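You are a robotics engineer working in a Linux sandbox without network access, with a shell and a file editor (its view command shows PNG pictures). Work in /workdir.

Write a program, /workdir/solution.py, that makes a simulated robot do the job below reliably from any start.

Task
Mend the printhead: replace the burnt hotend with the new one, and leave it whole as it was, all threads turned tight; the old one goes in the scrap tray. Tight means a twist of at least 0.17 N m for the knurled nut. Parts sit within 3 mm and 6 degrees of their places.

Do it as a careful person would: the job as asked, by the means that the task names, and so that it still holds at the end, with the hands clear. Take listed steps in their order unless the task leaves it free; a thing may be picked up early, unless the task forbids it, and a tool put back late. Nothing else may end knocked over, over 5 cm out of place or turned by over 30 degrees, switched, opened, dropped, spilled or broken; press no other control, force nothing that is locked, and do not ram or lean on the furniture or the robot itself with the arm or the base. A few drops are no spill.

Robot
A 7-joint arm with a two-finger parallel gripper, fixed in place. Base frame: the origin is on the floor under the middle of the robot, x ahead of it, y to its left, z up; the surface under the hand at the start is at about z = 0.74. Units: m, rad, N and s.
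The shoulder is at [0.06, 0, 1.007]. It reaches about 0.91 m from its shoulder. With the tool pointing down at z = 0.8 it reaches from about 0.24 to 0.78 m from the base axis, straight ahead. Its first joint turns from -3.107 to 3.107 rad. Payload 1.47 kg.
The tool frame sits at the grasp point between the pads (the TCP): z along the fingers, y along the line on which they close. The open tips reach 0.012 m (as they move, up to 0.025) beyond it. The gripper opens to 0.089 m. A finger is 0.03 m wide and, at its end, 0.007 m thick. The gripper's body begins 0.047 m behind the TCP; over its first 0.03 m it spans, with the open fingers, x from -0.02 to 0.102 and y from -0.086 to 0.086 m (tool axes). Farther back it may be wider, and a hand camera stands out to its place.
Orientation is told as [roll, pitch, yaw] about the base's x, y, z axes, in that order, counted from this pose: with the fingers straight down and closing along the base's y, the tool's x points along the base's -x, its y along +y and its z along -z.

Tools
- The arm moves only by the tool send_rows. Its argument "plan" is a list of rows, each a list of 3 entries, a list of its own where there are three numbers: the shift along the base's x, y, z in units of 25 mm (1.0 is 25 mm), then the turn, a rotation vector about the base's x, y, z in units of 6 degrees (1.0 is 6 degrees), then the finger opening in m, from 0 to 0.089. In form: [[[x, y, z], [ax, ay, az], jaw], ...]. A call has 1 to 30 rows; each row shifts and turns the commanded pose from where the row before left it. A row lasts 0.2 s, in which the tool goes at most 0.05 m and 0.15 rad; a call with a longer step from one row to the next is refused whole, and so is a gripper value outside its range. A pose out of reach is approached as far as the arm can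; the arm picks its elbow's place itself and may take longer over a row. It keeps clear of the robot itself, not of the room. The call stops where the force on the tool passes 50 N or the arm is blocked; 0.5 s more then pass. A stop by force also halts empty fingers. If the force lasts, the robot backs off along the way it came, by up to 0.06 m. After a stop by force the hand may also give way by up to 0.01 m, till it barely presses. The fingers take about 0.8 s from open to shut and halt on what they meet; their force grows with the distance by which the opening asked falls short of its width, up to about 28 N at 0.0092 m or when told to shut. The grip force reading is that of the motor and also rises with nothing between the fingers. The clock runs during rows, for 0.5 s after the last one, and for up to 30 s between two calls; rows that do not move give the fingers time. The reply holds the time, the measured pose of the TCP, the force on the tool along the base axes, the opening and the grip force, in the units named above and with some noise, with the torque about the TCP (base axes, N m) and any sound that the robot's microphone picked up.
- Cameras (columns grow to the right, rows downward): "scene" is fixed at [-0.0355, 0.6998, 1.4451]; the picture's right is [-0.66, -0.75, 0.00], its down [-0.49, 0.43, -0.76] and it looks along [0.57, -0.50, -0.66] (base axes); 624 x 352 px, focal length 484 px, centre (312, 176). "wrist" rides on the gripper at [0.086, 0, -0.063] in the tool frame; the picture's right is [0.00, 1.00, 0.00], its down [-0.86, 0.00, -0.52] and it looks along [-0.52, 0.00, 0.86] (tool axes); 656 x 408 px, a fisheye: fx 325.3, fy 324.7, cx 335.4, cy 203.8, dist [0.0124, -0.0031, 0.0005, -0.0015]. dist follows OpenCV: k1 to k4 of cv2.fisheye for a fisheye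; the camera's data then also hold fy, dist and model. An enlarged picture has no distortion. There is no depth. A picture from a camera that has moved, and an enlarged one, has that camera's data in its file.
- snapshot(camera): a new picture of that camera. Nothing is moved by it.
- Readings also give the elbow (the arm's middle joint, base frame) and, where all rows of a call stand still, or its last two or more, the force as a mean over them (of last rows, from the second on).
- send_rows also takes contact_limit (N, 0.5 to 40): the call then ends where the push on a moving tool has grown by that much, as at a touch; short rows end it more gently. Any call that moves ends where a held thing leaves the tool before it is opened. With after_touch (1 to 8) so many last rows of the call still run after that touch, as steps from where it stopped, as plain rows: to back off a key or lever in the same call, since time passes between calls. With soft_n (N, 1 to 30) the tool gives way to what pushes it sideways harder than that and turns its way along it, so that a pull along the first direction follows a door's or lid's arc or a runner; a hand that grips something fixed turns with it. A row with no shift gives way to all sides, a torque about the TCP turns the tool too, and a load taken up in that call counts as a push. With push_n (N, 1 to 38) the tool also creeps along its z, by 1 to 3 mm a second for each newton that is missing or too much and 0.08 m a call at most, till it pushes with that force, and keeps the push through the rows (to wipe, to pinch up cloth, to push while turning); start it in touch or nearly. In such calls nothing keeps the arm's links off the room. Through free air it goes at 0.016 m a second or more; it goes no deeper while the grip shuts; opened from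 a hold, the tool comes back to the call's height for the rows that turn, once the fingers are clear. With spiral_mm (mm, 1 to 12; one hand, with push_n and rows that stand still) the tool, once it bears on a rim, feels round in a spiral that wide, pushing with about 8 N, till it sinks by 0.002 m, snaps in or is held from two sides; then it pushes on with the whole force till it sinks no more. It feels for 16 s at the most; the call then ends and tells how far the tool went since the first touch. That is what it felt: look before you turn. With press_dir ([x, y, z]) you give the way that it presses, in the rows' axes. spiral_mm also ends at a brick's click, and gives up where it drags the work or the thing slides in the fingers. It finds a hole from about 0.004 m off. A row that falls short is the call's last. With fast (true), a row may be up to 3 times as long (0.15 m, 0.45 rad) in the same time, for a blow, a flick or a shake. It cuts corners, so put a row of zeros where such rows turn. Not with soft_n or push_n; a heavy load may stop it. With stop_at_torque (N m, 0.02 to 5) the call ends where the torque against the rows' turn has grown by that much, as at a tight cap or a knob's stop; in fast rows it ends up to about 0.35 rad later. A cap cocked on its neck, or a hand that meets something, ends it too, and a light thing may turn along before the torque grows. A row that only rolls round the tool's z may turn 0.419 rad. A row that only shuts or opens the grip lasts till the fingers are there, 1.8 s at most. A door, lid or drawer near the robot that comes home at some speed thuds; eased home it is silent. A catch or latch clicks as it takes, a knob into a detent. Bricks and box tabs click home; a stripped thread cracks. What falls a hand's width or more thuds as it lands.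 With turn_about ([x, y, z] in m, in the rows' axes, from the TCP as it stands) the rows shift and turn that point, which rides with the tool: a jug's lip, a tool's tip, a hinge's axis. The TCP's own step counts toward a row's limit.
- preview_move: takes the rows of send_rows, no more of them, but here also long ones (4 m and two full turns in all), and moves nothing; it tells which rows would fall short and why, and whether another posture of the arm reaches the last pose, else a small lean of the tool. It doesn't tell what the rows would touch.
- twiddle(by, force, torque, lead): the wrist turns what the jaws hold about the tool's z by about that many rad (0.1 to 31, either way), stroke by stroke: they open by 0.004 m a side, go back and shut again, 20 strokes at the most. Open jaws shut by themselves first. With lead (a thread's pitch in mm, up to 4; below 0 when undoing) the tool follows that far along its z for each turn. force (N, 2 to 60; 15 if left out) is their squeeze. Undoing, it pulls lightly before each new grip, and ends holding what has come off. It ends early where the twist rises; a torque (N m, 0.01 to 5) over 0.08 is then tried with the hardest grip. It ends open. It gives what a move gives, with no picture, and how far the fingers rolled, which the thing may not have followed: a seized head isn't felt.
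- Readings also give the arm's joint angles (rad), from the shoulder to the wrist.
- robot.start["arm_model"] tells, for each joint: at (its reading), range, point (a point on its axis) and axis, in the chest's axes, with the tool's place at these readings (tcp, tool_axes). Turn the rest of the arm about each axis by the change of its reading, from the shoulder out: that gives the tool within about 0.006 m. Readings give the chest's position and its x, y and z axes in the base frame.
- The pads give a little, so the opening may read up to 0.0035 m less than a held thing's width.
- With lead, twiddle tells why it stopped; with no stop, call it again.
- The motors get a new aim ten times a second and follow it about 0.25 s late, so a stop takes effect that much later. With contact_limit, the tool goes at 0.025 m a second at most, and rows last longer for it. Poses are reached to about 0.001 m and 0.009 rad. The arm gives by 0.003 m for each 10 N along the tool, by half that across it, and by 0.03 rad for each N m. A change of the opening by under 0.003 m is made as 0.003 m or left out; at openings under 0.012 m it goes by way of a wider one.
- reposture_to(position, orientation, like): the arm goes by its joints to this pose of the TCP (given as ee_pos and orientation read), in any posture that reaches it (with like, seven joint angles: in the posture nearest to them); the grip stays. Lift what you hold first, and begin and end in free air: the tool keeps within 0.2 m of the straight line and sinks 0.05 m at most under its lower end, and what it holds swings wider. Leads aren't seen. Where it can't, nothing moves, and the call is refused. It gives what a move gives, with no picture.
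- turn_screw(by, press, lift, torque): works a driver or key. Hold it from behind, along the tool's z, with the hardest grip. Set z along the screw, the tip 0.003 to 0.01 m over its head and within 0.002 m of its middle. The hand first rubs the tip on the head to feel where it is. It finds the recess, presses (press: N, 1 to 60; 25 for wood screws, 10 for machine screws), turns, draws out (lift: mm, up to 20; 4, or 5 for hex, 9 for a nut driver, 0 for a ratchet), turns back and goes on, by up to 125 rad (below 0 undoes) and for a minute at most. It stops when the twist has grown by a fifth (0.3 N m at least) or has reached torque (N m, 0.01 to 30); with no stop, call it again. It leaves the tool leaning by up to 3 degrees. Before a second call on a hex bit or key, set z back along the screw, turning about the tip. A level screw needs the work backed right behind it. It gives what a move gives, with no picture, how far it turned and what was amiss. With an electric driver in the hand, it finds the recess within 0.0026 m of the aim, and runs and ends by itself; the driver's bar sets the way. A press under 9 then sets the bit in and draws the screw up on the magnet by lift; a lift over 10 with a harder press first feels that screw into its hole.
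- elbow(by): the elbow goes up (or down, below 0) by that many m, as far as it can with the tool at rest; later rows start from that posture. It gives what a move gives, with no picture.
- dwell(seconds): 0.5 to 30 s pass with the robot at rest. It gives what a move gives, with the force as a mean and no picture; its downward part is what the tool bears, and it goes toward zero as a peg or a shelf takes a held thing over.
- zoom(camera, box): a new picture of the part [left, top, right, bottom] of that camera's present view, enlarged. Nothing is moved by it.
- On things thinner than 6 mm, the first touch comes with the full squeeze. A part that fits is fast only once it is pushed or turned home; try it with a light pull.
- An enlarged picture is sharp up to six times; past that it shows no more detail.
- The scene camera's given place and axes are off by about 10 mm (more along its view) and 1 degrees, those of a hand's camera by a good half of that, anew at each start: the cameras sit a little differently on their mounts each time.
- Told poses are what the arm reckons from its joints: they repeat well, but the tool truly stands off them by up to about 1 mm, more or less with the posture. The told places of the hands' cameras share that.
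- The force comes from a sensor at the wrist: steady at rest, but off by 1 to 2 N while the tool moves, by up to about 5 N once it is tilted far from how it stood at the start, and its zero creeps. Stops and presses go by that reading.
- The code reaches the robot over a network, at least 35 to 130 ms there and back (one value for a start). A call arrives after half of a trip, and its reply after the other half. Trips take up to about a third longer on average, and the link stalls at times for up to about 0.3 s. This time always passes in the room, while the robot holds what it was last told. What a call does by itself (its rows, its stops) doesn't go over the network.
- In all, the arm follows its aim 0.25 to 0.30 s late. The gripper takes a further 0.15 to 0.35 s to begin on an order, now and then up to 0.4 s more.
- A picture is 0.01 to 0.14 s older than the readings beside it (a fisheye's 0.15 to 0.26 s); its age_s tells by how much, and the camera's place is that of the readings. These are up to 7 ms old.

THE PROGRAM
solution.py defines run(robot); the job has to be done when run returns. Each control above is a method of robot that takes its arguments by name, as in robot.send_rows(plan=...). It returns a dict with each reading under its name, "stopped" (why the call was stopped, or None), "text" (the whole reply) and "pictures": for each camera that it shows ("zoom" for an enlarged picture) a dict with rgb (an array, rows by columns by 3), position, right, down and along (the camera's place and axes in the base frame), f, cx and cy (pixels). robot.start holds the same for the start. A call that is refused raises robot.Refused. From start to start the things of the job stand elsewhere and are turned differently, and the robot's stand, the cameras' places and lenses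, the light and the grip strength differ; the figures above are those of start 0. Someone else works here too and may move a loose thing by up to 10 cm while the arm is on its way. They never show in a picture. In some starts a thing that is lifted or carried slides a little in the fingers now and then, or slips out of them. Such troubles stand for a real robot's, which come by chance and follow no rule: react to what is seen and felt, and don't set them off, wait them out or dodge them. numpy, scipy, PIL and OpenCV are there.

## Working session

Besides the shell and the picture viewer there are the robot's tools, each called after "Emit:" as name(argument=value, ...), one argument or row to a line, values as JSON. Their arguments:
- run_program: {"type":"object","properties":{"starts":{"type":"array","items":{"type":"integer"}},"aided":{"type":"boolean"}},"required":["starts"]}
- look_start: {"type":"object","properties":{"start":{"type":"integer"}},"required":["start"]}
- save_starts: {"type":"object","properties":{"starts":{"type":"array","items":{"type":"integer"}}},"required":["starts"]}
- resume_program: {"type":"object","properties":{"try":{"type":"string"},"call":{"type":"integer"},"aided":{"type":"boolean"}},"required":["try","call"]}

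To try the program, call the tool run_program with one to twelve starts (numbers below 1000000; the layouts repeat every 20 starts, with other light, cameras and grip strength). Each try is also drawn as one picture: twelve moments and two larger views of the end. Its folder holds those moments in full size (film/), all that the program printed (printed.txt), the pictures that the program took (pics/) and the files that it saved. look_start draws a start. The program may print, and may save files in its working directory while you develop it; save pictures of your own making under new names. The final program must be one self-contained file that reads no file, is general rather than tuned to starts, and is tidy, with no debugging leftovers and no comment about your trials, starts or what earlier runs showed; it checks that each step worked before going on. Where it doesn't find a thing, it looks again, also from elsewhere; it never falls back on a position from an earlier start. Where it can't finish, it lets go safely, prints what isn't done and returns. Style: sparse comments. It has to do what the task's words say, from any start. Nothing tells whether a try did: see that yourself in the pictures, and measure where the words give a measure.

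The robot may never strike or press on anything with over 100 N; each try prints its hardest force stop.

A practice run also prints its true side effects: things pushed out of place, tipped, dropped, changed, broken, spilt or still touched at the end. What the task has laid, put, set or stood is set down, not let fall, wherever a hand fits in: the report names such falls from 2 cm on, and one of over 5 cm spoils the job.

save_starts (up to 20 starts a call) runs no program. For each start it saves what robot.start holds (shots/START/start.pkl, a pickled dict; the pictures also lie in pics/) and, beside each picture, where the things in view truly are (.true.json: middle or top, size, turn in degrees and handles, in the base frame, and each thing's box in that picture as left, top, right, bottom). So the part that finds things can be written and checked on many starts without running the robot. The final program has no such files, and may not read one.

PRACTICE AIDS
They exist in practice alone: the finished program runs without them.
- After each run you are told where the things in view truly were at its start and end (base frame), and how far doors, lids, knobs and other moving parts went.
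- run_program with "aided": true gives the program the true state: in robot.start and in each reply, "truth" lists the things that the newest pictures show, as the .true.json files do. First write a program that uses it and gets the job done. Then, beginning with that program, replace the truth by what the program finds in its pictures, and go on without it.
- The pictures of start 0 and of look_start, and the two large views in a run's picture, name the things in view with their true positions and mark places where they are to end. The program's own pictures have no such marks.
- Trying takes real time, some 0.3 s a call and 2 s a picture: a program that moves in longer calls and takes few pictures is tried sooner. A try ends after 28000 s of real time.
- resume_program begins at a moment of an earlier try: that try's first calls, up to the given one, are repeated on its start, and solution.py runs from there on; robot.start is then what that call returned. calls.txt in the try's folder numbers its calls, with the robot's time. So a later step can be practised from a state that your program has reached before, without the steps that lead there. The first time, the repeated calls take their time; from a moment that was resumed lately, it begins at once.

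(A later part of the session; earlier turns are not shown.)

View /tmp/m.png

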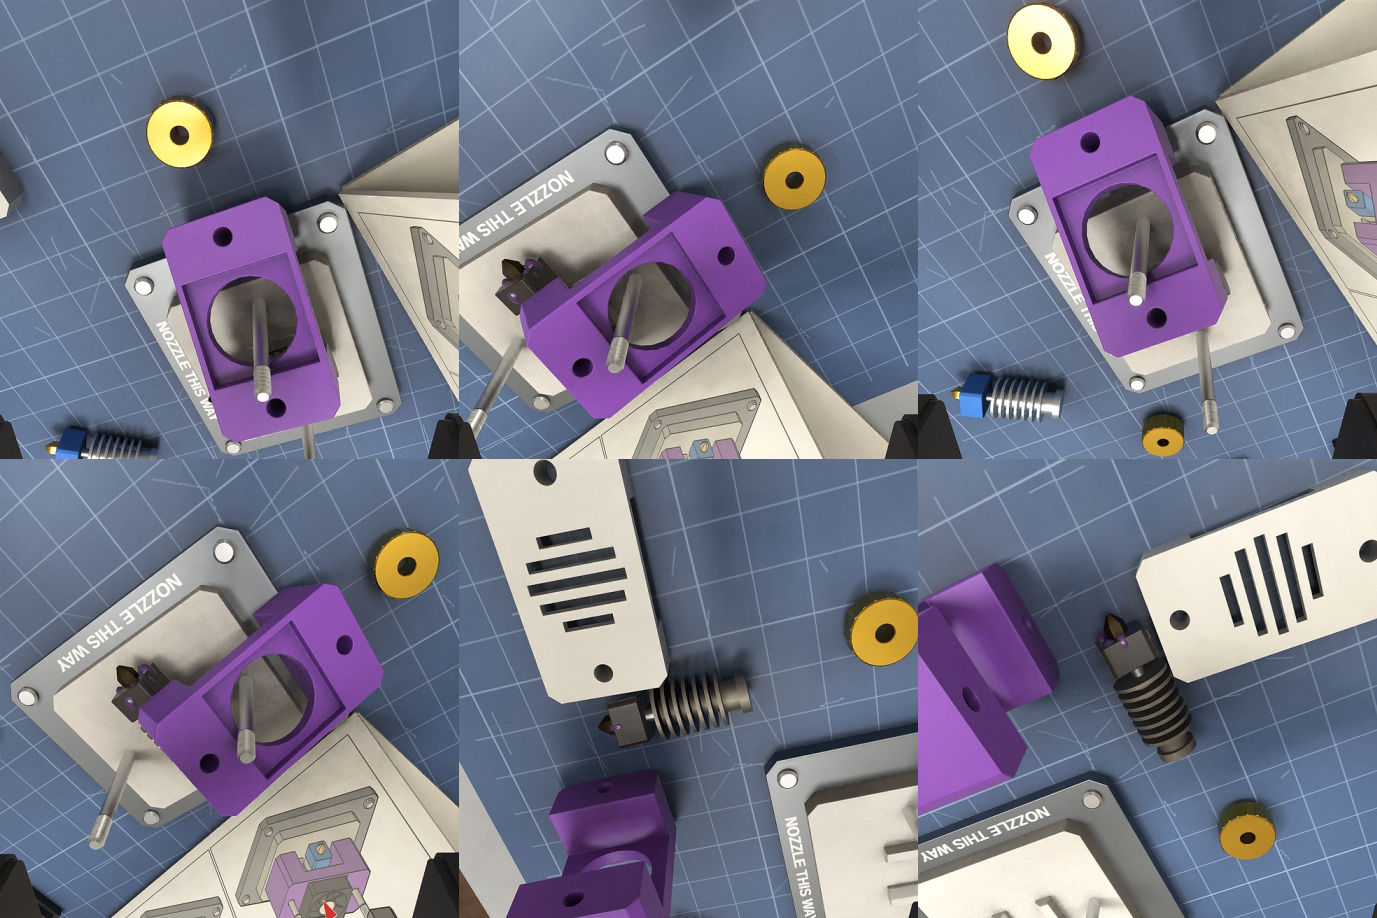

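```bash
cd /workdir && ls && wc -l src/*.py
```

```text
build.py
cal0.pkl
dev.py
dev0.py
dev1.py
drop.py
dv.py
e1.py
e2.py
e3.py
e4.py
e5.py
e6.py
e7.py
e8.py
ed.py
fitview.py
full.py
mont.py
pics
runs
seed.txt
shots
solution.py
src
src_v1
start0
summ.py
t1.py
t10.py
t11.py
t12.py
t13.py
t14.py
t15.py
t16.py
t17.py
t18.py
t19.py
t2.py
t20.py
t3.py
t4.py
t5.py
t6.py
t7.py
t8.py
t9.py
vt.py
  121 src/arm.py
   95 src/bench.py
  188 src/geometry.py
   23 src/head.py
  596 src/job.py
   16 src/main.py
  125 src/shapes.py
  112 src/things.py
  325 src/vision.py
 1601 total
```

```bash
cd /workdir && cat src/head.py src/geometry.py src/shapes.py src/vision.py
```

```text
"""Replaces the printhead's burnt hotend. Things are found by fitting edge models to the pictures."""
from functools import cached_property, lru_cache
from itertools import product

import cv2
import numpy as np
from scipy import ndimage
from scipy.spatial import ConvexHull
from scipy.spatial.transform import Rotation

PI = np.pi
MM = 0.001
DEG = PI / 180
TABLE = 0.74
X, Y, Z = np.eye(3)


class Unfinished(Exception):
    """The job cannot go on."""


class Setback(Exception):
    """A step failed and may be tried again."""
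# Geometry

def rot(x=0.0, y=0.0, z=0.0):
    return Rotation.from_rotvec((x, y, z)).as_matrix()


def rotvec(matrix):
    return Rotation.from_matrix(matrix).as_rotvec()


def righting(direction):
    """The shortest turn that points a direction straight up."""
    axis = np.cross(direction, Z)
    size = np.linalg.norm(axis)
    return rot(*(axis / size if size > 1e-6 else Y) * np.arctan2(size, direction[2]))


def wrap(angle, period=2 * PI):
    return (angle + period / 2) % period - period / 2


def azimuth(p):
    return np.arctan2(p[1], p[0])


def grid(reach, step):
    a = np.arange(-round(reach / step), round(reach / step) + 1) * step
    return np.array([(x, y, 0) for x in a for y in a])


class Pose:
    def __init__(self, p=(0, 0, 0), R=np.eye(3)):
        self.p, self.R = np.array(p, float), np.array(R, float)

    def __call__(self, pts):
        return np.asarray(pts, float) @ self.R.T + self.p

    def __mul__(self, other):
        return Pose(self(other.p), self.R @ other.R)

    @property
    def inv(self):
        return Pose(-self.R.T @ self.p, self.R.T)

    @property
    def yaw(self):
        return np.arctan2(self.R[1, 0] - self.R[0, 1], self.R[0, 0] + self.R[1, 1])

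    @property
    def tilt(self):
        return np.arccos(np.clip(self.R[2, 2], -1, 1))

    def shifted(self, d):
        return Pose(self.p + d, self.R)

    def raised(self, dz):
        return self.shifted((0, 0, dz))

    def turned(self, angle):
        return Pose(self.p, rot(z=angle) @ self.R)

    def moved(self, d):
        """Shifted by d[:3] and turned about its own origin by d[3:], both in base axes."""
        return Pose(self.p + d[:3], rot(*d[3:]) @ self.R)

    def to(self, other):
        """The move that leads to the other pose."""
        return np.r_[other.p - self.p, rotvec(other.R @ self.R.T)]


def at(x=0.0, y=0.0, z=0.0, yaw=0.0):
    return Pose((x, y, z), rot(z=yaw))


def outline(lx, ly, cut=0.0, x=0.0, y=0.0):
    a, b = lx / 2, ly / 2
    pts = [(a, b - cut), (a - cut, b), (cut - a, b), (-a, b - cut),
           (-a, cut - b), (cut - a, -b), (a - cut, -b), (a, cut - b)]
    return np.array(pts if cut else pts[::2]) + (x, y)


def circle(r, x=0.0, y=0.0, n=24):
    a = np.arange(n) * 2 * PI / n
    return np.c_[x + r * np.cos(a), y + r * np.sin(a)]


def level(poly, z):
    return np.c_[poly, np.full(len(poly), z)]


class Shape:
    """Convex solids, their edges and some coloured spots; built in mm, kept in m."""

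    def __init__(self):
        self.hulls, self.faces, self.rounds, self.spots = [], [], [], {}
        self.points, self.tangents = np.zeros((0, 3)), np.zeros((0, 3))

    @cached_property
    def corners(self):
        return np.concatenate(self.hulls)

    @property
    def colour(self):
        return next(iter(self.spots))

    @cached_property
    def outside(self):
        """A thin sample of the edge points."""
        return self.points[::max(1, len(self.points) // 120)]

    @cached_property
    def middle(self):
        return (self.corners.min(0) + self.corners.max(0)) / 2

    @cached_property
    def radius(self):
        return np.linalg.norm(self.corners - self.middle, axis=1).max()

    def line(self, pts, closed=False):
        pts = np.array(pts, float) * MM
        for a, b in zip(pts, np.roll(pts, -1, 0) if closed else pts[1:]):
            length = np.linalg.norm(b - a)
            n = max(1, int(length / (1.5 * MM)))
            self.points = np.r_[self.points, a + np.outer((np.arange(n) + 0.5) / n, b - a)]
            self.tangents = np.r_[self.tangents, np.tile((b - a) / length, (n, 1))]

    def ring(self, poly, z, axes=np.eye(3)):
        self.line(level(poly, z) @ axes.T, closed=True)

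    def hull(self, pts):
        self.hulls.append(pts)
        self.faces.append(np.unique(ConvexHull(pts).equations.round(7), axis=0))

    def solid(self, poly, z0, z1, axes=np.eye(3)):
        self.hull(np.r_[level(poly, z0), level(poly, z1)] @ axes.T * MM)

    def prism(self, poly, z0, z1, axes=np.eye(3)):
        self.solid(poly, z0, z1, axes)
        self.ring(poly, z0, axes)
        self.ring(poly, z1, axes)
        for x, y in poly:
            self.line(np.array([(x, y, z0), (x, y, z1)]) @ axes.T)

    def cylinder(self, r, z0, z1, x=0.0, y=0.0, axes=np.eye(3), rims=True):
        self.solid(circle(r, x, y, 16), z0, z1, axes)
        for z in (z0, z1) if rims else ():
            self.ring(circle(r, x, y, max(12, int(3 * r))), z, axes)
        self.rounds.append((axes @ (x, y, z0) * MM, axes @ (x, y, z1) * MM, r * MM))

    def spot(self, colour, pts):
        self.spots[colour] = np.array(pts, float) * MM

    def add(self, other, pose):
        for pts in other.hulls:
            self.hull(pose(pts))
        self.rounds += [(pose(a), pose(b), r) for a, b, r in other.rounds]
        self.points = np.r_[self.points, pose(other.points)]
        self.tangents = np.r_[self.tangents, other.tangents @ pose.R.T]

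    def edges(self, eye):
        """Edge points and tangents, with the contours that the round solids show to the eye."""
        points, tangents = [self.points], [self.tangents]
        for a, b, r in self.rounds:
            length = np.linalg.norm(b - a)
            axis = (b - a) / length
            to_eye = eye - a - axis * (axis @ (eye - a))
            d = max(np.linalg.norm(to_eye), 1.01 * r)
            n = max(1, int(length / (1.5 * MM)))
            for side in (-1, 1):
                off = r * (to_eye * r / d + side * np.cross(axis, to_eye) * np.sqrt(1 - (r / d) ** 2)) / d
                points.append(a + off + np.outer((np.arange(n) + 0.5) / n, b - a))
                tangents.append(np.tile(axis, (n, 1)))
        return np.concatenate(points), np.concatenate(tangents)


def hidden(points, eye, bodies):
    """Which points the (shape, pose) bodies hide from the eye."""
    out = np.zeros(len(points), bool)
    for shape, pose in bodies:
        p, e = pose.inv(points), pose.inv(eye)
        for planes in shape.faces:
            start = p @ planes[:, :3].T + planes[:, 3] + 0.25 * MM
            slope = e @ planes[:, :3].T + planes[:, 3] + 0.25 * MM - start
            t = -start / np.where(np.abs(slope) < 1e-12, 1e-12, slope)
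            enter = np.where(slope < 0, t, 0).max(1, initial=0)
            leave = np.where(slope >= 0, t, 1).min(1, initial=1)
            out |= enter < leave
    return out
# Models. The fixture's x runs along its studs and its y away from the nozzle.

ALONG_Y = np.array([[1, 0, 0], [0, 0, 1], [0, -1, 0.0]])
STUD_X, STUD_TOP = 33, 77
STUD_LENGTH = 60 * MM


def tip_reach(opening):
    return np.interp(opening, (0, 0.025, 0.046, 0.06, 0.089), (0.0242, 0.025, 0.0234, 0.0211, 0.0124))


@lru_cache(maxsize=None)
def finger_shape(opening):
    s, gap, tip = Shape(), opening / 2 / MM, tip_reach(opening) / MM
    for side in (-1, 1):
        for thick, top, end in ((7.5, 45, 0), (14, 50, 8), (26, 70, 33)):
            s.solid(outline(31, thick, 0, 0, side * (gap + thick / 2)), tip - top, tip - end)
    return s


def fixture_shape():
    s = Shape()
    s.prism(outline(128, 104, 6, 0, -4), 0, 6)
    s.prism(outline(90, 76, 5, 0, -4), 6, 16.2)
    for side in (-1, 1):
        s.cylinder(2.9, 16, STUD_TOP, STUD_X * side, rims=False)
        s.solid(outline(6.4, 4, 0, 9.5 * side, 16.5), 16, 30)
    return s


def bridge_shape(height, span, arch):
    """A bar on two feet, with a hole for each stud."""
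    s = Shape()
    s.solid(outline(84, 46, 4), arch, height)
    s.ring(outline(84, 46, 4), height)
    for side in (-1, 1):
        foot = np.array([(span, 23), (38, 23), (42, 19), (42, -19), (38, -23), (span, -23)]) * (side, 1)
        s.solid(foot, 0, height)
        s.ring(foot, 0)
        for x, y in foot:
            s.line([(x, y, 0), (x, y, arch if abs(x) == span else height)])
        for z in (0, height):
            s.ring(circle(3.5, STUD_X * side, n=14), z)
    s.ring(outline(2 * span, 46), arch)
    return s


def clamp_shape():
    s = bridge_shape(32, 20.7, 22.5)
    s.ring(outline(41, 41), 32)
    s.ring(circle(17, n=32), 22.5)
    s.spot("purple", level(np.r_[outline(74, 32), outline(50, 36)], 32))
    return s


def cover_shape():
    s = bridge_shape(16, 21, 11.3)
    for (x, half), z in product(((0, 17), (7, 15), (-7, 15), (14, 9), (-14, 9)), (11.3, 16)):
        s.ring(outline(3.4, 2 * half, 0, x), z)
    s.spot("pale", level(np.r_[outline(74, 34), outline(40, 36)], 16))
    s.spot("mat", level(np.r_[outline(50, 76), outline(114, 24)], 0))
    return s


def fan_shape():
    s = Shape()
    s.prism(outline(39.7, 39.7, 2.8), 0, 15)
    s.ring(circle(18.6, n=32), 15)
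    s.ring(circle(7.7), 13.2)
    s.spot("dark", level(circle(13, n=8), 13))
    s.spot("pale", level(circle(3, n=4), 13))
    s.spot("mat", level(circle(40, n=8), 0))
    return s


def nut_shape():
    s = Shape()
    s.cylinder(12, 3.2, 13.7)
    s.cylinder(7, 0, 3.2)
    for z in (0, 14):
        s.ring(circle(3.4, n=14), z)
    s.spot("brass", level(circle(8, n=8), 12))
    s.spot("other", level(circle(8, n=8), 14))
    s.spot("mat", level(circle(26, n=8), 0))
    return s


def hotend_shape(block, body):
    s = Shape()
    s.cylinder(3.9, -26, -22.1, axes=ALONG_Y, rims=False)
    s.solid(circle(1, n=4), -30.5, -26, ALONG_Y)
    s.prism(outline(17.7, 16.2), -22.1, -10.1, ALONG_Y)
    s.solid(circle(5.5, n=12), -5.2, 20.8, ALONG_Y)
    for y in -5.2 + 4.08 * np.arange(7):
        s.cylinder(11, y, y + 1.55, axes=ALONG_Y)
    s.cylinder(6, 20.8, 27.1, axes=ALONG_Y, rims=False)
    s.cylinder(8, 27.1, 30.7, axes=ALONG_Y)
    s.spot(block, level(outline(8, 5, 0, 0, -16), 6))
    s.spot(body, [(x, y, 6) for x in (-2, 2) for y in (0, 8, 16, 24, 28)])
    s.spot("mat", level(np.r_[outline(48, 36), [(0, 46), (0, -46)]], -11))
    return s


def tray_shape():
    s = Shape()
    s.ring(outline(119, 99, 5), 25.5)
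    s.ring(outline(114, 94, 4), 25.5)
    s.solid(outline(114, 94, 4), 0, 4)
    for side in (-1, 1):
        s.solid(outline(2.5, 99, 0, 58.25 * side), 0, 25.5)
        s.solid(outline(119, 2.5, 0, 0, 48.25 * side), 0, 25.5)
    s.spot("red", level(outline(106, 86, 20), 26))
    s.spot("not red", level(outline(150, 130, 34), 13))
    return s


def printhead_shape(parts):
    s = fixture_shape()
    for part in parts:
        s.add(part.shape, part.seat)
    s.spot("vivid", level(np.r_[outline(62, 46), outline(84, 20)], 30).tolist()
           + [(x, y, 78) for x in (-STUD_X, STUD_X) for y in (-7, 7)])
    s.spot("other", level(np.r_[outline(80, 66, 0, 0, -4), outline(40, 20)], 16))
    s.spot("mat", [(-90, 0, 0), (90, 0, 0), (-85, -70, 0), (85, -70, 0), (-30, -85, 0), (30, -85, 0)])
    return s
# Pictures

BINS = 12
LYING = (3 * MM, 3 * MM, 0.2 * MM, 0.003, 0.003, 0.08)
ANYHOW = (4 * MM, 4 * MM, 4 * MM, 0.15, 0.15, 0.15)
MAT_CHROMA = np.array([-0.19, 0.25])


def rise(x, edge, width):
    return np.clip((x - edge) / width + 0.5, 0, 1)


def told_pose(pic):
    return Pose(pic["position"], np.array([pic["right"], pic["down"], pic["along"]]).T)


class Mount:
    """The hand camera: its pose in the tool's axes and its colour cast."""

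    def __init__(self, pic, tool):
        self.told = tool.inv * told_pose(pic)
        self.pose, self.cast = self.told, None


class View:
    """One picture. A hand picture is placed by the tool's pose and the camera's mount on it."""

    def __init__(self, pic, mount=None, tcp=None, opening=0.0):
        self.pic, self.mount, self.blind = pic, mount, []
        self.rgb = np.ascontiguousarray(pic["rgb"]).astype(np.uint8)
        self.h, self.w = self.rgb.shape[:2]
        if mount:
            self.tool = Pose(tcp, rot(*rotvec(told_pose(pic).R @ mount.told.R.T)))
            self.blind = [(finger_shape(round(opening, 3)), self.tool)]

    @property
    def camera(self):
        return self.tool * self.mount.pose if self.mount else told_pose(self.pic)

    @cached_property
    def halved(self):
        rgb = cv2.resize(self.rgb, None, fx=0.5, fy=0.5, interpolation=cv2.INTER_AREA)
        view = View({**self.pic, "rgb": rgb, **{k: self.pic[k] / 2 for k in ("f", "fy", "cx", "cy") if k in self.pic}})
        view.mount, view.tool, view.blind = self.mount, self.tool, self.blind
        return view

    @cached_property
    def tone(self):
        return cv2.GaussianBlur(np.log(self.rgb.astype(np.float32) + 30), (0, 0), 0.9)

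    @cached_property
    def oriented(self):
        """Edge strength for each of BINS directions, spread over a few pixels."""
        smooth = cv2.GaussianBlur(np.log(cv2.medianBlur(self.rgb, 3).astype(np.float32) + 30), (0, 0), 0.9)
        gx, gy = (cv2.Sobel(smooth, cv2.CV_32F, *d) / 8 for d in ((1, 0), (0, 1)))
        xx, xy, yy = (gx * gx).sum(2), (gx * gy).sum(2), (gy * gy).sum(2)
        maps = []
        for a in np.arange(BINS) * PI / BINS:
            across = (xx * np.cos(a) ** 2 + xy * np.sin(2 * a) + yy * np.sin(a) ** 2).clip(0)
            g = (np.sqrt(across) - 1.5 * np.sqrt((xx + yy - across).clip(0))).clip(0).astype(np.float32)
            maps.append(cv2.GaussianBlur(cv2.dilate(g / (g + 0.06), np.ones((3, 3))), (0, 0), 1.2))
        return np.array(maps)

    @cached_property
    def chroma(self):
        """Log red and log blue over green, and the log of green."""
        c = np.log(cv2.GaussianBlur(cv2.medianBlur(self.rgb, 3), (0, 0), 0.8).astype(np.float32) + 10)
        return c[..., 0] - c[..., 1], c[..., 2] - c[..., 1], c[..., 1]

    @cached_property
    def mat_colour(self):
        """The mat is the bluest large area."""
        a, b, light = self.chroma
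        blue = np.where((a + b < 0.4) & (light > 3.5), b - a, -9)
        mat = blue > np.percentile(blue, 97) - 0.12
        return np.array([np.median(c[mat]) for c in (a, b, light)])

    @cached_property
    def colours(self):
        cast = self.mount.cast if self.mount else None
        if cast is None:
            cast = self.mat_colour[:2] - MAT_CHROMA
        a, b, light = self.chroma[0] - cast[0], self.chroma[1] - cast[1], self.chroma[2]
        blue, red = rise(b - a, 0.72, 0.2), rise(a, 0.5, 0.2) * rise(b, -0.45, 0.2) * rise(-b, -0.3, 0.2)
        mat = rise(b - a, 0.25, 0.1) * (1 - blue) * rise(-np.abs(a + b - 0.06), -0.2, 0.1)
        dim = np.median(light[mat > 0.5]) if (mat > 0.5).mean() > 0.02 else 4.7
        purple, brass = rise(np.minimum(a, b), 0.16, 0.16), rise(np.minimum(a + 0.3, -b), 0.3, 0.25)
        return {"mat": mat, "other": 1 - mat, "blue": blue, "red": red, "not red": 1 - red,
                "purple": purple, "brass": brass, "vivid": np.maximum(purple, brass),
                "pale": rise(-np.hypot(a, b), -0.2, 0.1) * rise(light, dim - 0.3, 0.4),
                "dark": rise(-light, 0.5 - dim, 0.5) * (1 - blue)}

    def project(self, pts, camera=None):
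        c = (camera or self.camera).inv(pts)
        pic, z = self.pic, np.maximum(c[..., 2], 1e-6)
        x, y = c[..., 0] / z, c[..., 1] / z
        if pic.get("model") == "fisheye":
            r = np.maximum(np.sqrt(x * x + y * y), 1e-9)
            t = np.arctan(r)
            k = t * np.polyval([*pic["dist"][::-1], 1], t * t) / r
            x, y = x * k, y * k
        return np.stack([pic["cx"] + pic["f"] * x, pic["cy"] + pic.get("fy", pic["f"]) * y], -1) - 0.5

    def inside(self, px, margin=2):
        x, y = px[..., 0], px[..., 1]
        return (x >= margin) & (y >= margin) & (x < self.w - 1 - margin) & (y < self.h - 1 - margin)

    def sample(self, image, px, *layer):
        x, y = (np.round(px[..., k].clip(0, n - 1)).astype(int) for k, n in enumerate((self.w, self.h)))
        return image[(*layer, y, x)] * self.inside(px)

    def scale(self, point):
        """Pixels per metre at that point."""
        return self.pic["f"] / np.linalg.norm(point - self.camera.p)

    def silhouette(self, bodies):
        mask = np.zeros((self.h, self.w), np.uint8)
        for shape, pose in [*bodies, *self.blind]:
            for pts in shape.hulls:
                px = self.project(pose(pts)).clip(-3000, 3000)
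                cv2.fillConvexPoly(mask, cv2.convexHull(px.round().astype(np.int32)), 1)
        return cv2.dilate(mask, np.ones((7, 7))) > 0

    def visible_edges(self, shape, pose, others=()):
        """Points (in the shape's axes), their pixels and the edges' normals in the picture."""
        eye = self.camera.p
        local, tangents = shape.edges(pose.inv(eye))
        pts = pose(local)
        px = self.project(pts)
        along = self.project(pts + tangents @ pose.R.T * 0.1 * MM) - px
        length = np.linalg.norm(along, axis=1)
        ok = self.inside(px, 4) & (length > 0.03 * MM * self.scale(pose.p))
        ok[ok] = ~hidden(pts[ok], eye, [(shape, pose), *others, *self.blind])
        return local[ok], px[ok], along[ok][:, ::-1] * (1, -1) / length[ok, None]

    def nearest_edges(self, px, normals, reach):
        """Offsets along the normals to the likeliest edges, and how clear those are."""
        steps = np.arange(-np.ceil(reach) - 1, np.ceil(reach) + 1.1, 0.5)
        line = px[:, None] + steps[None, :, None] * normals[:, None]
        side = normals[:, None, ::-1] * (1, -1)
        profile = sum(cv2.remap(self.tone, (line + k * side).astype(np.float32), None, cv2.INTER_LINEAR,
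                                borderMode=cv2.BORDER_REPLICATE) for k in (-1.5, 0, 1.5)) / 3
        g = np.linalg.norm(profile[:, 2:] - profile[:, :-2], axis=2)
        left, mid, right, steps = g[:, :-2], g[:, 1:-1], g[:, 2:], steps[2:-2]
        clear = np.where((mid >= left) & (mid > right) & (mid > 0.012), mid / (mid + 0.04), 0)
        best = (clear * np.exp(-(steps / reach) ** 2)).argmax(1)
        i = np.arange(len(px)), best
        bend = np.minimum(left[i] - 2 * mid[i] + right[i], -1e-9)
        return steps[best] + 0.25 * ((left[i] - right[i]) / bend).clip(-1, 1), clear[i]

    def match(self, shape, pose, others, reach):
        local, px, normals = self.visible_edges(shape, pose, others)
        if len(local) < 20:
            return None
        return (local, normals, *self.nearest_edges(px, normals, reach))

    def hits(self, shape, pose, others=()):
        """Which of the expected edge points the picture shows."""
        m = self.match(shape, pose, others, 4.0)
        near = max(1.3, 0.35 * MM * self.scale(pose.p))
        return (np.abs(m[2]) < near) & (m[3] > 0.25) if m else np.zeros(1, bool)

    def support(self, shape, pose, others=()):
        return self.hits(shape, pose, others).mean()

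    def edge_score(self, shape, pose, shifts, others=()):
        """How well the edges fit under each of the shifts."""
        local, _, normals = self.visible_edges(shape, pose, others)
        if len(local) < 20:
            return np.zeros(len(shifts))
        thin = slice(None, None, max(1, len(local) // 200))
        bins = np.round(np.arctan2(normals[thin, 1], normals[thin, 0]) / PI * BINS).astype(int) % BINS
        return self.sample(self.oriented, self.project(pose(local[thin]) + shifts[:, None]), bins).mean(1)

    def colour_score(self, shape, pose, shifts=np.zeros((1, 3))):
        """How well the colours fit under each of the shifts; the first colour counts most."""
        score, floor = 1.0, 0.1
        for colour, pts in shape.spots.items():
            share = self.sample(self.colours[colour], self.project(pose(pts) + shifts[:, None])).mean(1)
            score, floor = score * (floor + (1 - floor) * share), 0.3
        return score


# Fitting

def jacobian(pixels, normals, count):
    base = pixels(np.zeros(count))
    return np.stack([((pixels(d) - base) * normals).sum(1) / 1e-5 for d in np.eye(count) * 1e-5], 1)


def solve(rows, reach, prior, drift):
    """A robust step for the parameters, which a prior of that spread draws back from their drift."""
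    J, offsets, clear = (np.concatenate(c) for c in zip(*rows))
    step = np.zeros(len(prior))
    for k in range(5):
        miss = (offsets - J @ step) / (reach * (1.5 if k == 0 else 0.6))
        w = 0.2 * clear / (1 + miss ** 2) ** 2 / max(1.0, reach / 2) ** 2
        step = np.linalg.solve(J.T @ (J * w[:, None]) + np.diag(prior ** -2.0),
                               J.T @ (w * offsets) - drift / prior ** 2)
    return step


def refine(views, shape, pose, spread, others=(), axes=np.eye(3)):
    """Fits the pose to the edges; spread is the prior for three shifts and three turns in those axes."""
    basis, drift = np.kron(np.eye(2), axes), np.zeros(6)
    for k in range(7):
        reach, rows = max(2.0, 1.2 * MM * views[0].scale(pose.p) * 0.7 ** k), []
        for view in views:
            m = view.match(shape, pose, others, reach)
            if m:
                rows.append((jacobian(lambda d: view.project(pose.moved(basis @ d)(m[0])), m[1], 6), m[2], m[3]))
        if not rows:
            break
        step = solve(rows, reach, np.array(spread), drift)
        pose, drift = pose.moved(basis @ step), drift + step
    return pose


def slide(views, shape, pose, others):
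    """Fits the pose without changing its height or tilt."""
    return pose.moved(pose.to(refine(views, shape, pose, LYING, others)) * (1, 1, 0, 0, 0, 1))


def best_shift(view, shape, poses, shifts, others=()):
    """The best of the poses under the best of the shifts, and its edge score."""
    scores = np.array([view.edge_score(shape, pose, shifts, others) for pose in poses])
    i, j = np.unravel_index(scores.argmax(), scores.shape)
    return poses[i].shifted(shifts[j]), scores[i, j]


def hunt(view, shape, places, yaws):
    """The likeliest upright poses at those places as (score, pose), the best first."""
    pts, near = shape.spots[shape.colour], cv2.dilate(view.colours[shape.colour], np.ones((9, 9)))
    reach = np.linalg.norm(pts[:, :2], axis=1).min()
    probes = level(circle(reach, n=6), pts[:, 2].mean())
    places = places[view.sample(near, view.project(places[:, None] + probes)).max(1) > 0.4]
    if not len(places):
        return []
    scores = np.array([view.colour_score(shape, at(yaw=yaw), places) for yaw in yaws])
    gap = yaws[1] - yaws[0] if len(yaws) > 1 else 0.0
    found = []
    for _ in range(10):
        i, j = np.unravel_index(scores.argmax(), scores.shape)
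        if scores[i, j] < 0.12:
            break
        poses = [at(*places[j], yaws[i] + turn) for turn in np.unique(np.linspace(-gap, gap, 7))]
        pose, edges = best_shift(view, shape, poses, grid(9 * MM, 1.5 * MM))
        found.append((view.colour_score(shape, pose)[0] * edges, pose))
        scores[np.ix_(np.abs(wrap(yaws - yaws[i])) <= 1.5 * gap,
                      np.linalg.norm(places - places[j], axis=1) < 14 * MM)] = 0
    return sorted(found, key=lambda f: -f[0])


def identify(views, thing, place, clearance, others, seats):
    """The support and the pose of the thing about that place, whichever way it lies.

    clearance tells how far points are above what lies under them.
    """
    shape, coarse = thing.shape, [view.halved for view in views]

    def best(turns, centre, shifts):
        found = []
        for R in turns:
            pose = Pose(centre - R @ shape.middle, R)
            offsets = shifts - np.outer(clearance(pose(shape.outside) + shifts[:, None]).min(1), Z)
            colours = np.max([view.colour_score(shape, pose, offsets) for view in coarse], 0)
            scores = sum(view.edge_score(shape, pose, offsets) for view in coarse) * colours ** 0.25
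            found.append((scores.max(), pose.shifted(offsets[scores.argmax()])))
        return [pose for _, pose in sorted(found, key=lambda f: -f[0])[:2]]

    tips = [np.zeros(3)] + [(*xy, 0) for angle, n in ((9, 6), (18, 12), (27, 12)) for xy in circle(angle * DEG, n=n)]
    starts = list(seats)
    for up in thing.ups:
        yaws = np.arange(0, 2 * PI / (len(thing.symmetries) if up[2] else 1), 10 * DEG)
        turns = [rot(z=yaw) @ righting(up) for yaw in yaws]
        for pose in best(turns, place, grid(30 * MM, 2.5 * MM)):
            turns = [rot(*tip) @ rot(z=yaw * DEG) @ pose.R for tip in tips for yaw in (-5, 0, 5)]
            starts += best(turns, pose(shape.middle), grid(9 * MM, 1.5 * MM))
    fits = [(0, 0, None)]
    for pose in starts:
        pose = refine(views, shape, refine(coarse, shape, pose, ANYHOW, others), ANYHOW, others)
        for pose, bonus in ((pose, 0), (slide(views, shape, thing.levelled(pose), others), 0.07)):
            if np.mean(clearance(pose(shape.outside)) < -5 * MM) < 0.12:
                hits = np.concatenate([view.hits(shape, pose, others) for view in views])
                fits.append(((hits + bonus - 0.5).sum(), hits.mean(), pose))
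    return max(fits, key=lambda fit: fit[0])[1:]


def calibrate(views, shape, pose):
    """Fits the camera's mount and the pose of a fixed shape that all the views show."""
    mount, drift = views[0].mount, np.zeros(12)
    prior = np.array([0.02, 0.02, 0.0002, 0.0005, 0.0005, 0.1, 0.01, 0.01, 0.01, 0.02, 0.02, 0.02])
    for k in range(12):
        reach, rows = max(2.0, 2.5 * MM * views[0].scale(pose.p) * 0.75 ** k), []
        for view in views:
            m = view.match(shape, pose, (), reach)
            if m:
                def pixels(d):
                    return view.project(pose.moved(d[:6])(m[0]), view.tool * mount.pose.moved(d[6:]))
                rows.append((jacobian(pixels, m[1], 12), m[2], m[3]))
        if not rows:
            break
        step = solve(rows, reach, prior, drift)
        pose, mount.pose, drift = pose.moved(step[:6]), mount.pose.moved(step[6:]), drift + step
    return pose


def fit_mount(views, shape, rough):
    """Calibrates the views' mount, starting from the likeliest heights; gives the support and the shape's pose."""
    mount, starts, fits = views[0].mount, [], []
    poses = [rough.turned(a * DEG) for a in (-3, 0, 3)]
    # Each view places the shape off by the mount's error, which turns with the tool.
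    A = np.concatenate([np.c_[np.eye(2), -view.tool.R[:2, :2]] for view in views])
    for dz in np.arange(-21, 22, 3) * MM:
        mount.pose = mount.told.shifted((0, 0, dz))
        seen, scores = zip(*(best_shift(view, shape, poses, grid(30 * MM, 1.5 * MM)) for view in views))
        x = np.linalg.lstsq(A, np.concatenate([pose.p[:2] for pose in seen]), rcond=None)[0]
        yaw = rough.yaw + np.median([wrap(pose.yaw - rough.yaw) for pose in seen])
        starts.append((sum(scores), at(*x[:2], TABLE, yaw), mount.told.shifted((*x[2:], dz))))
    for _, pose, mount.pose in sorted(starts, key=lambda s: -s[0])[:3]:
        for turn in (0, PI, PI):
            pose = calibrate(views, shape, pose.turned(turn))
            fits.append((np.mean([view.support(shape, pose) for view in views]), pose, mount.pose))
    support, pose, mount.pose = max(fits, key=lambda fit: fit[0])
    return support, at(*pose.p[:2], TABLE, pose.yaw)
```

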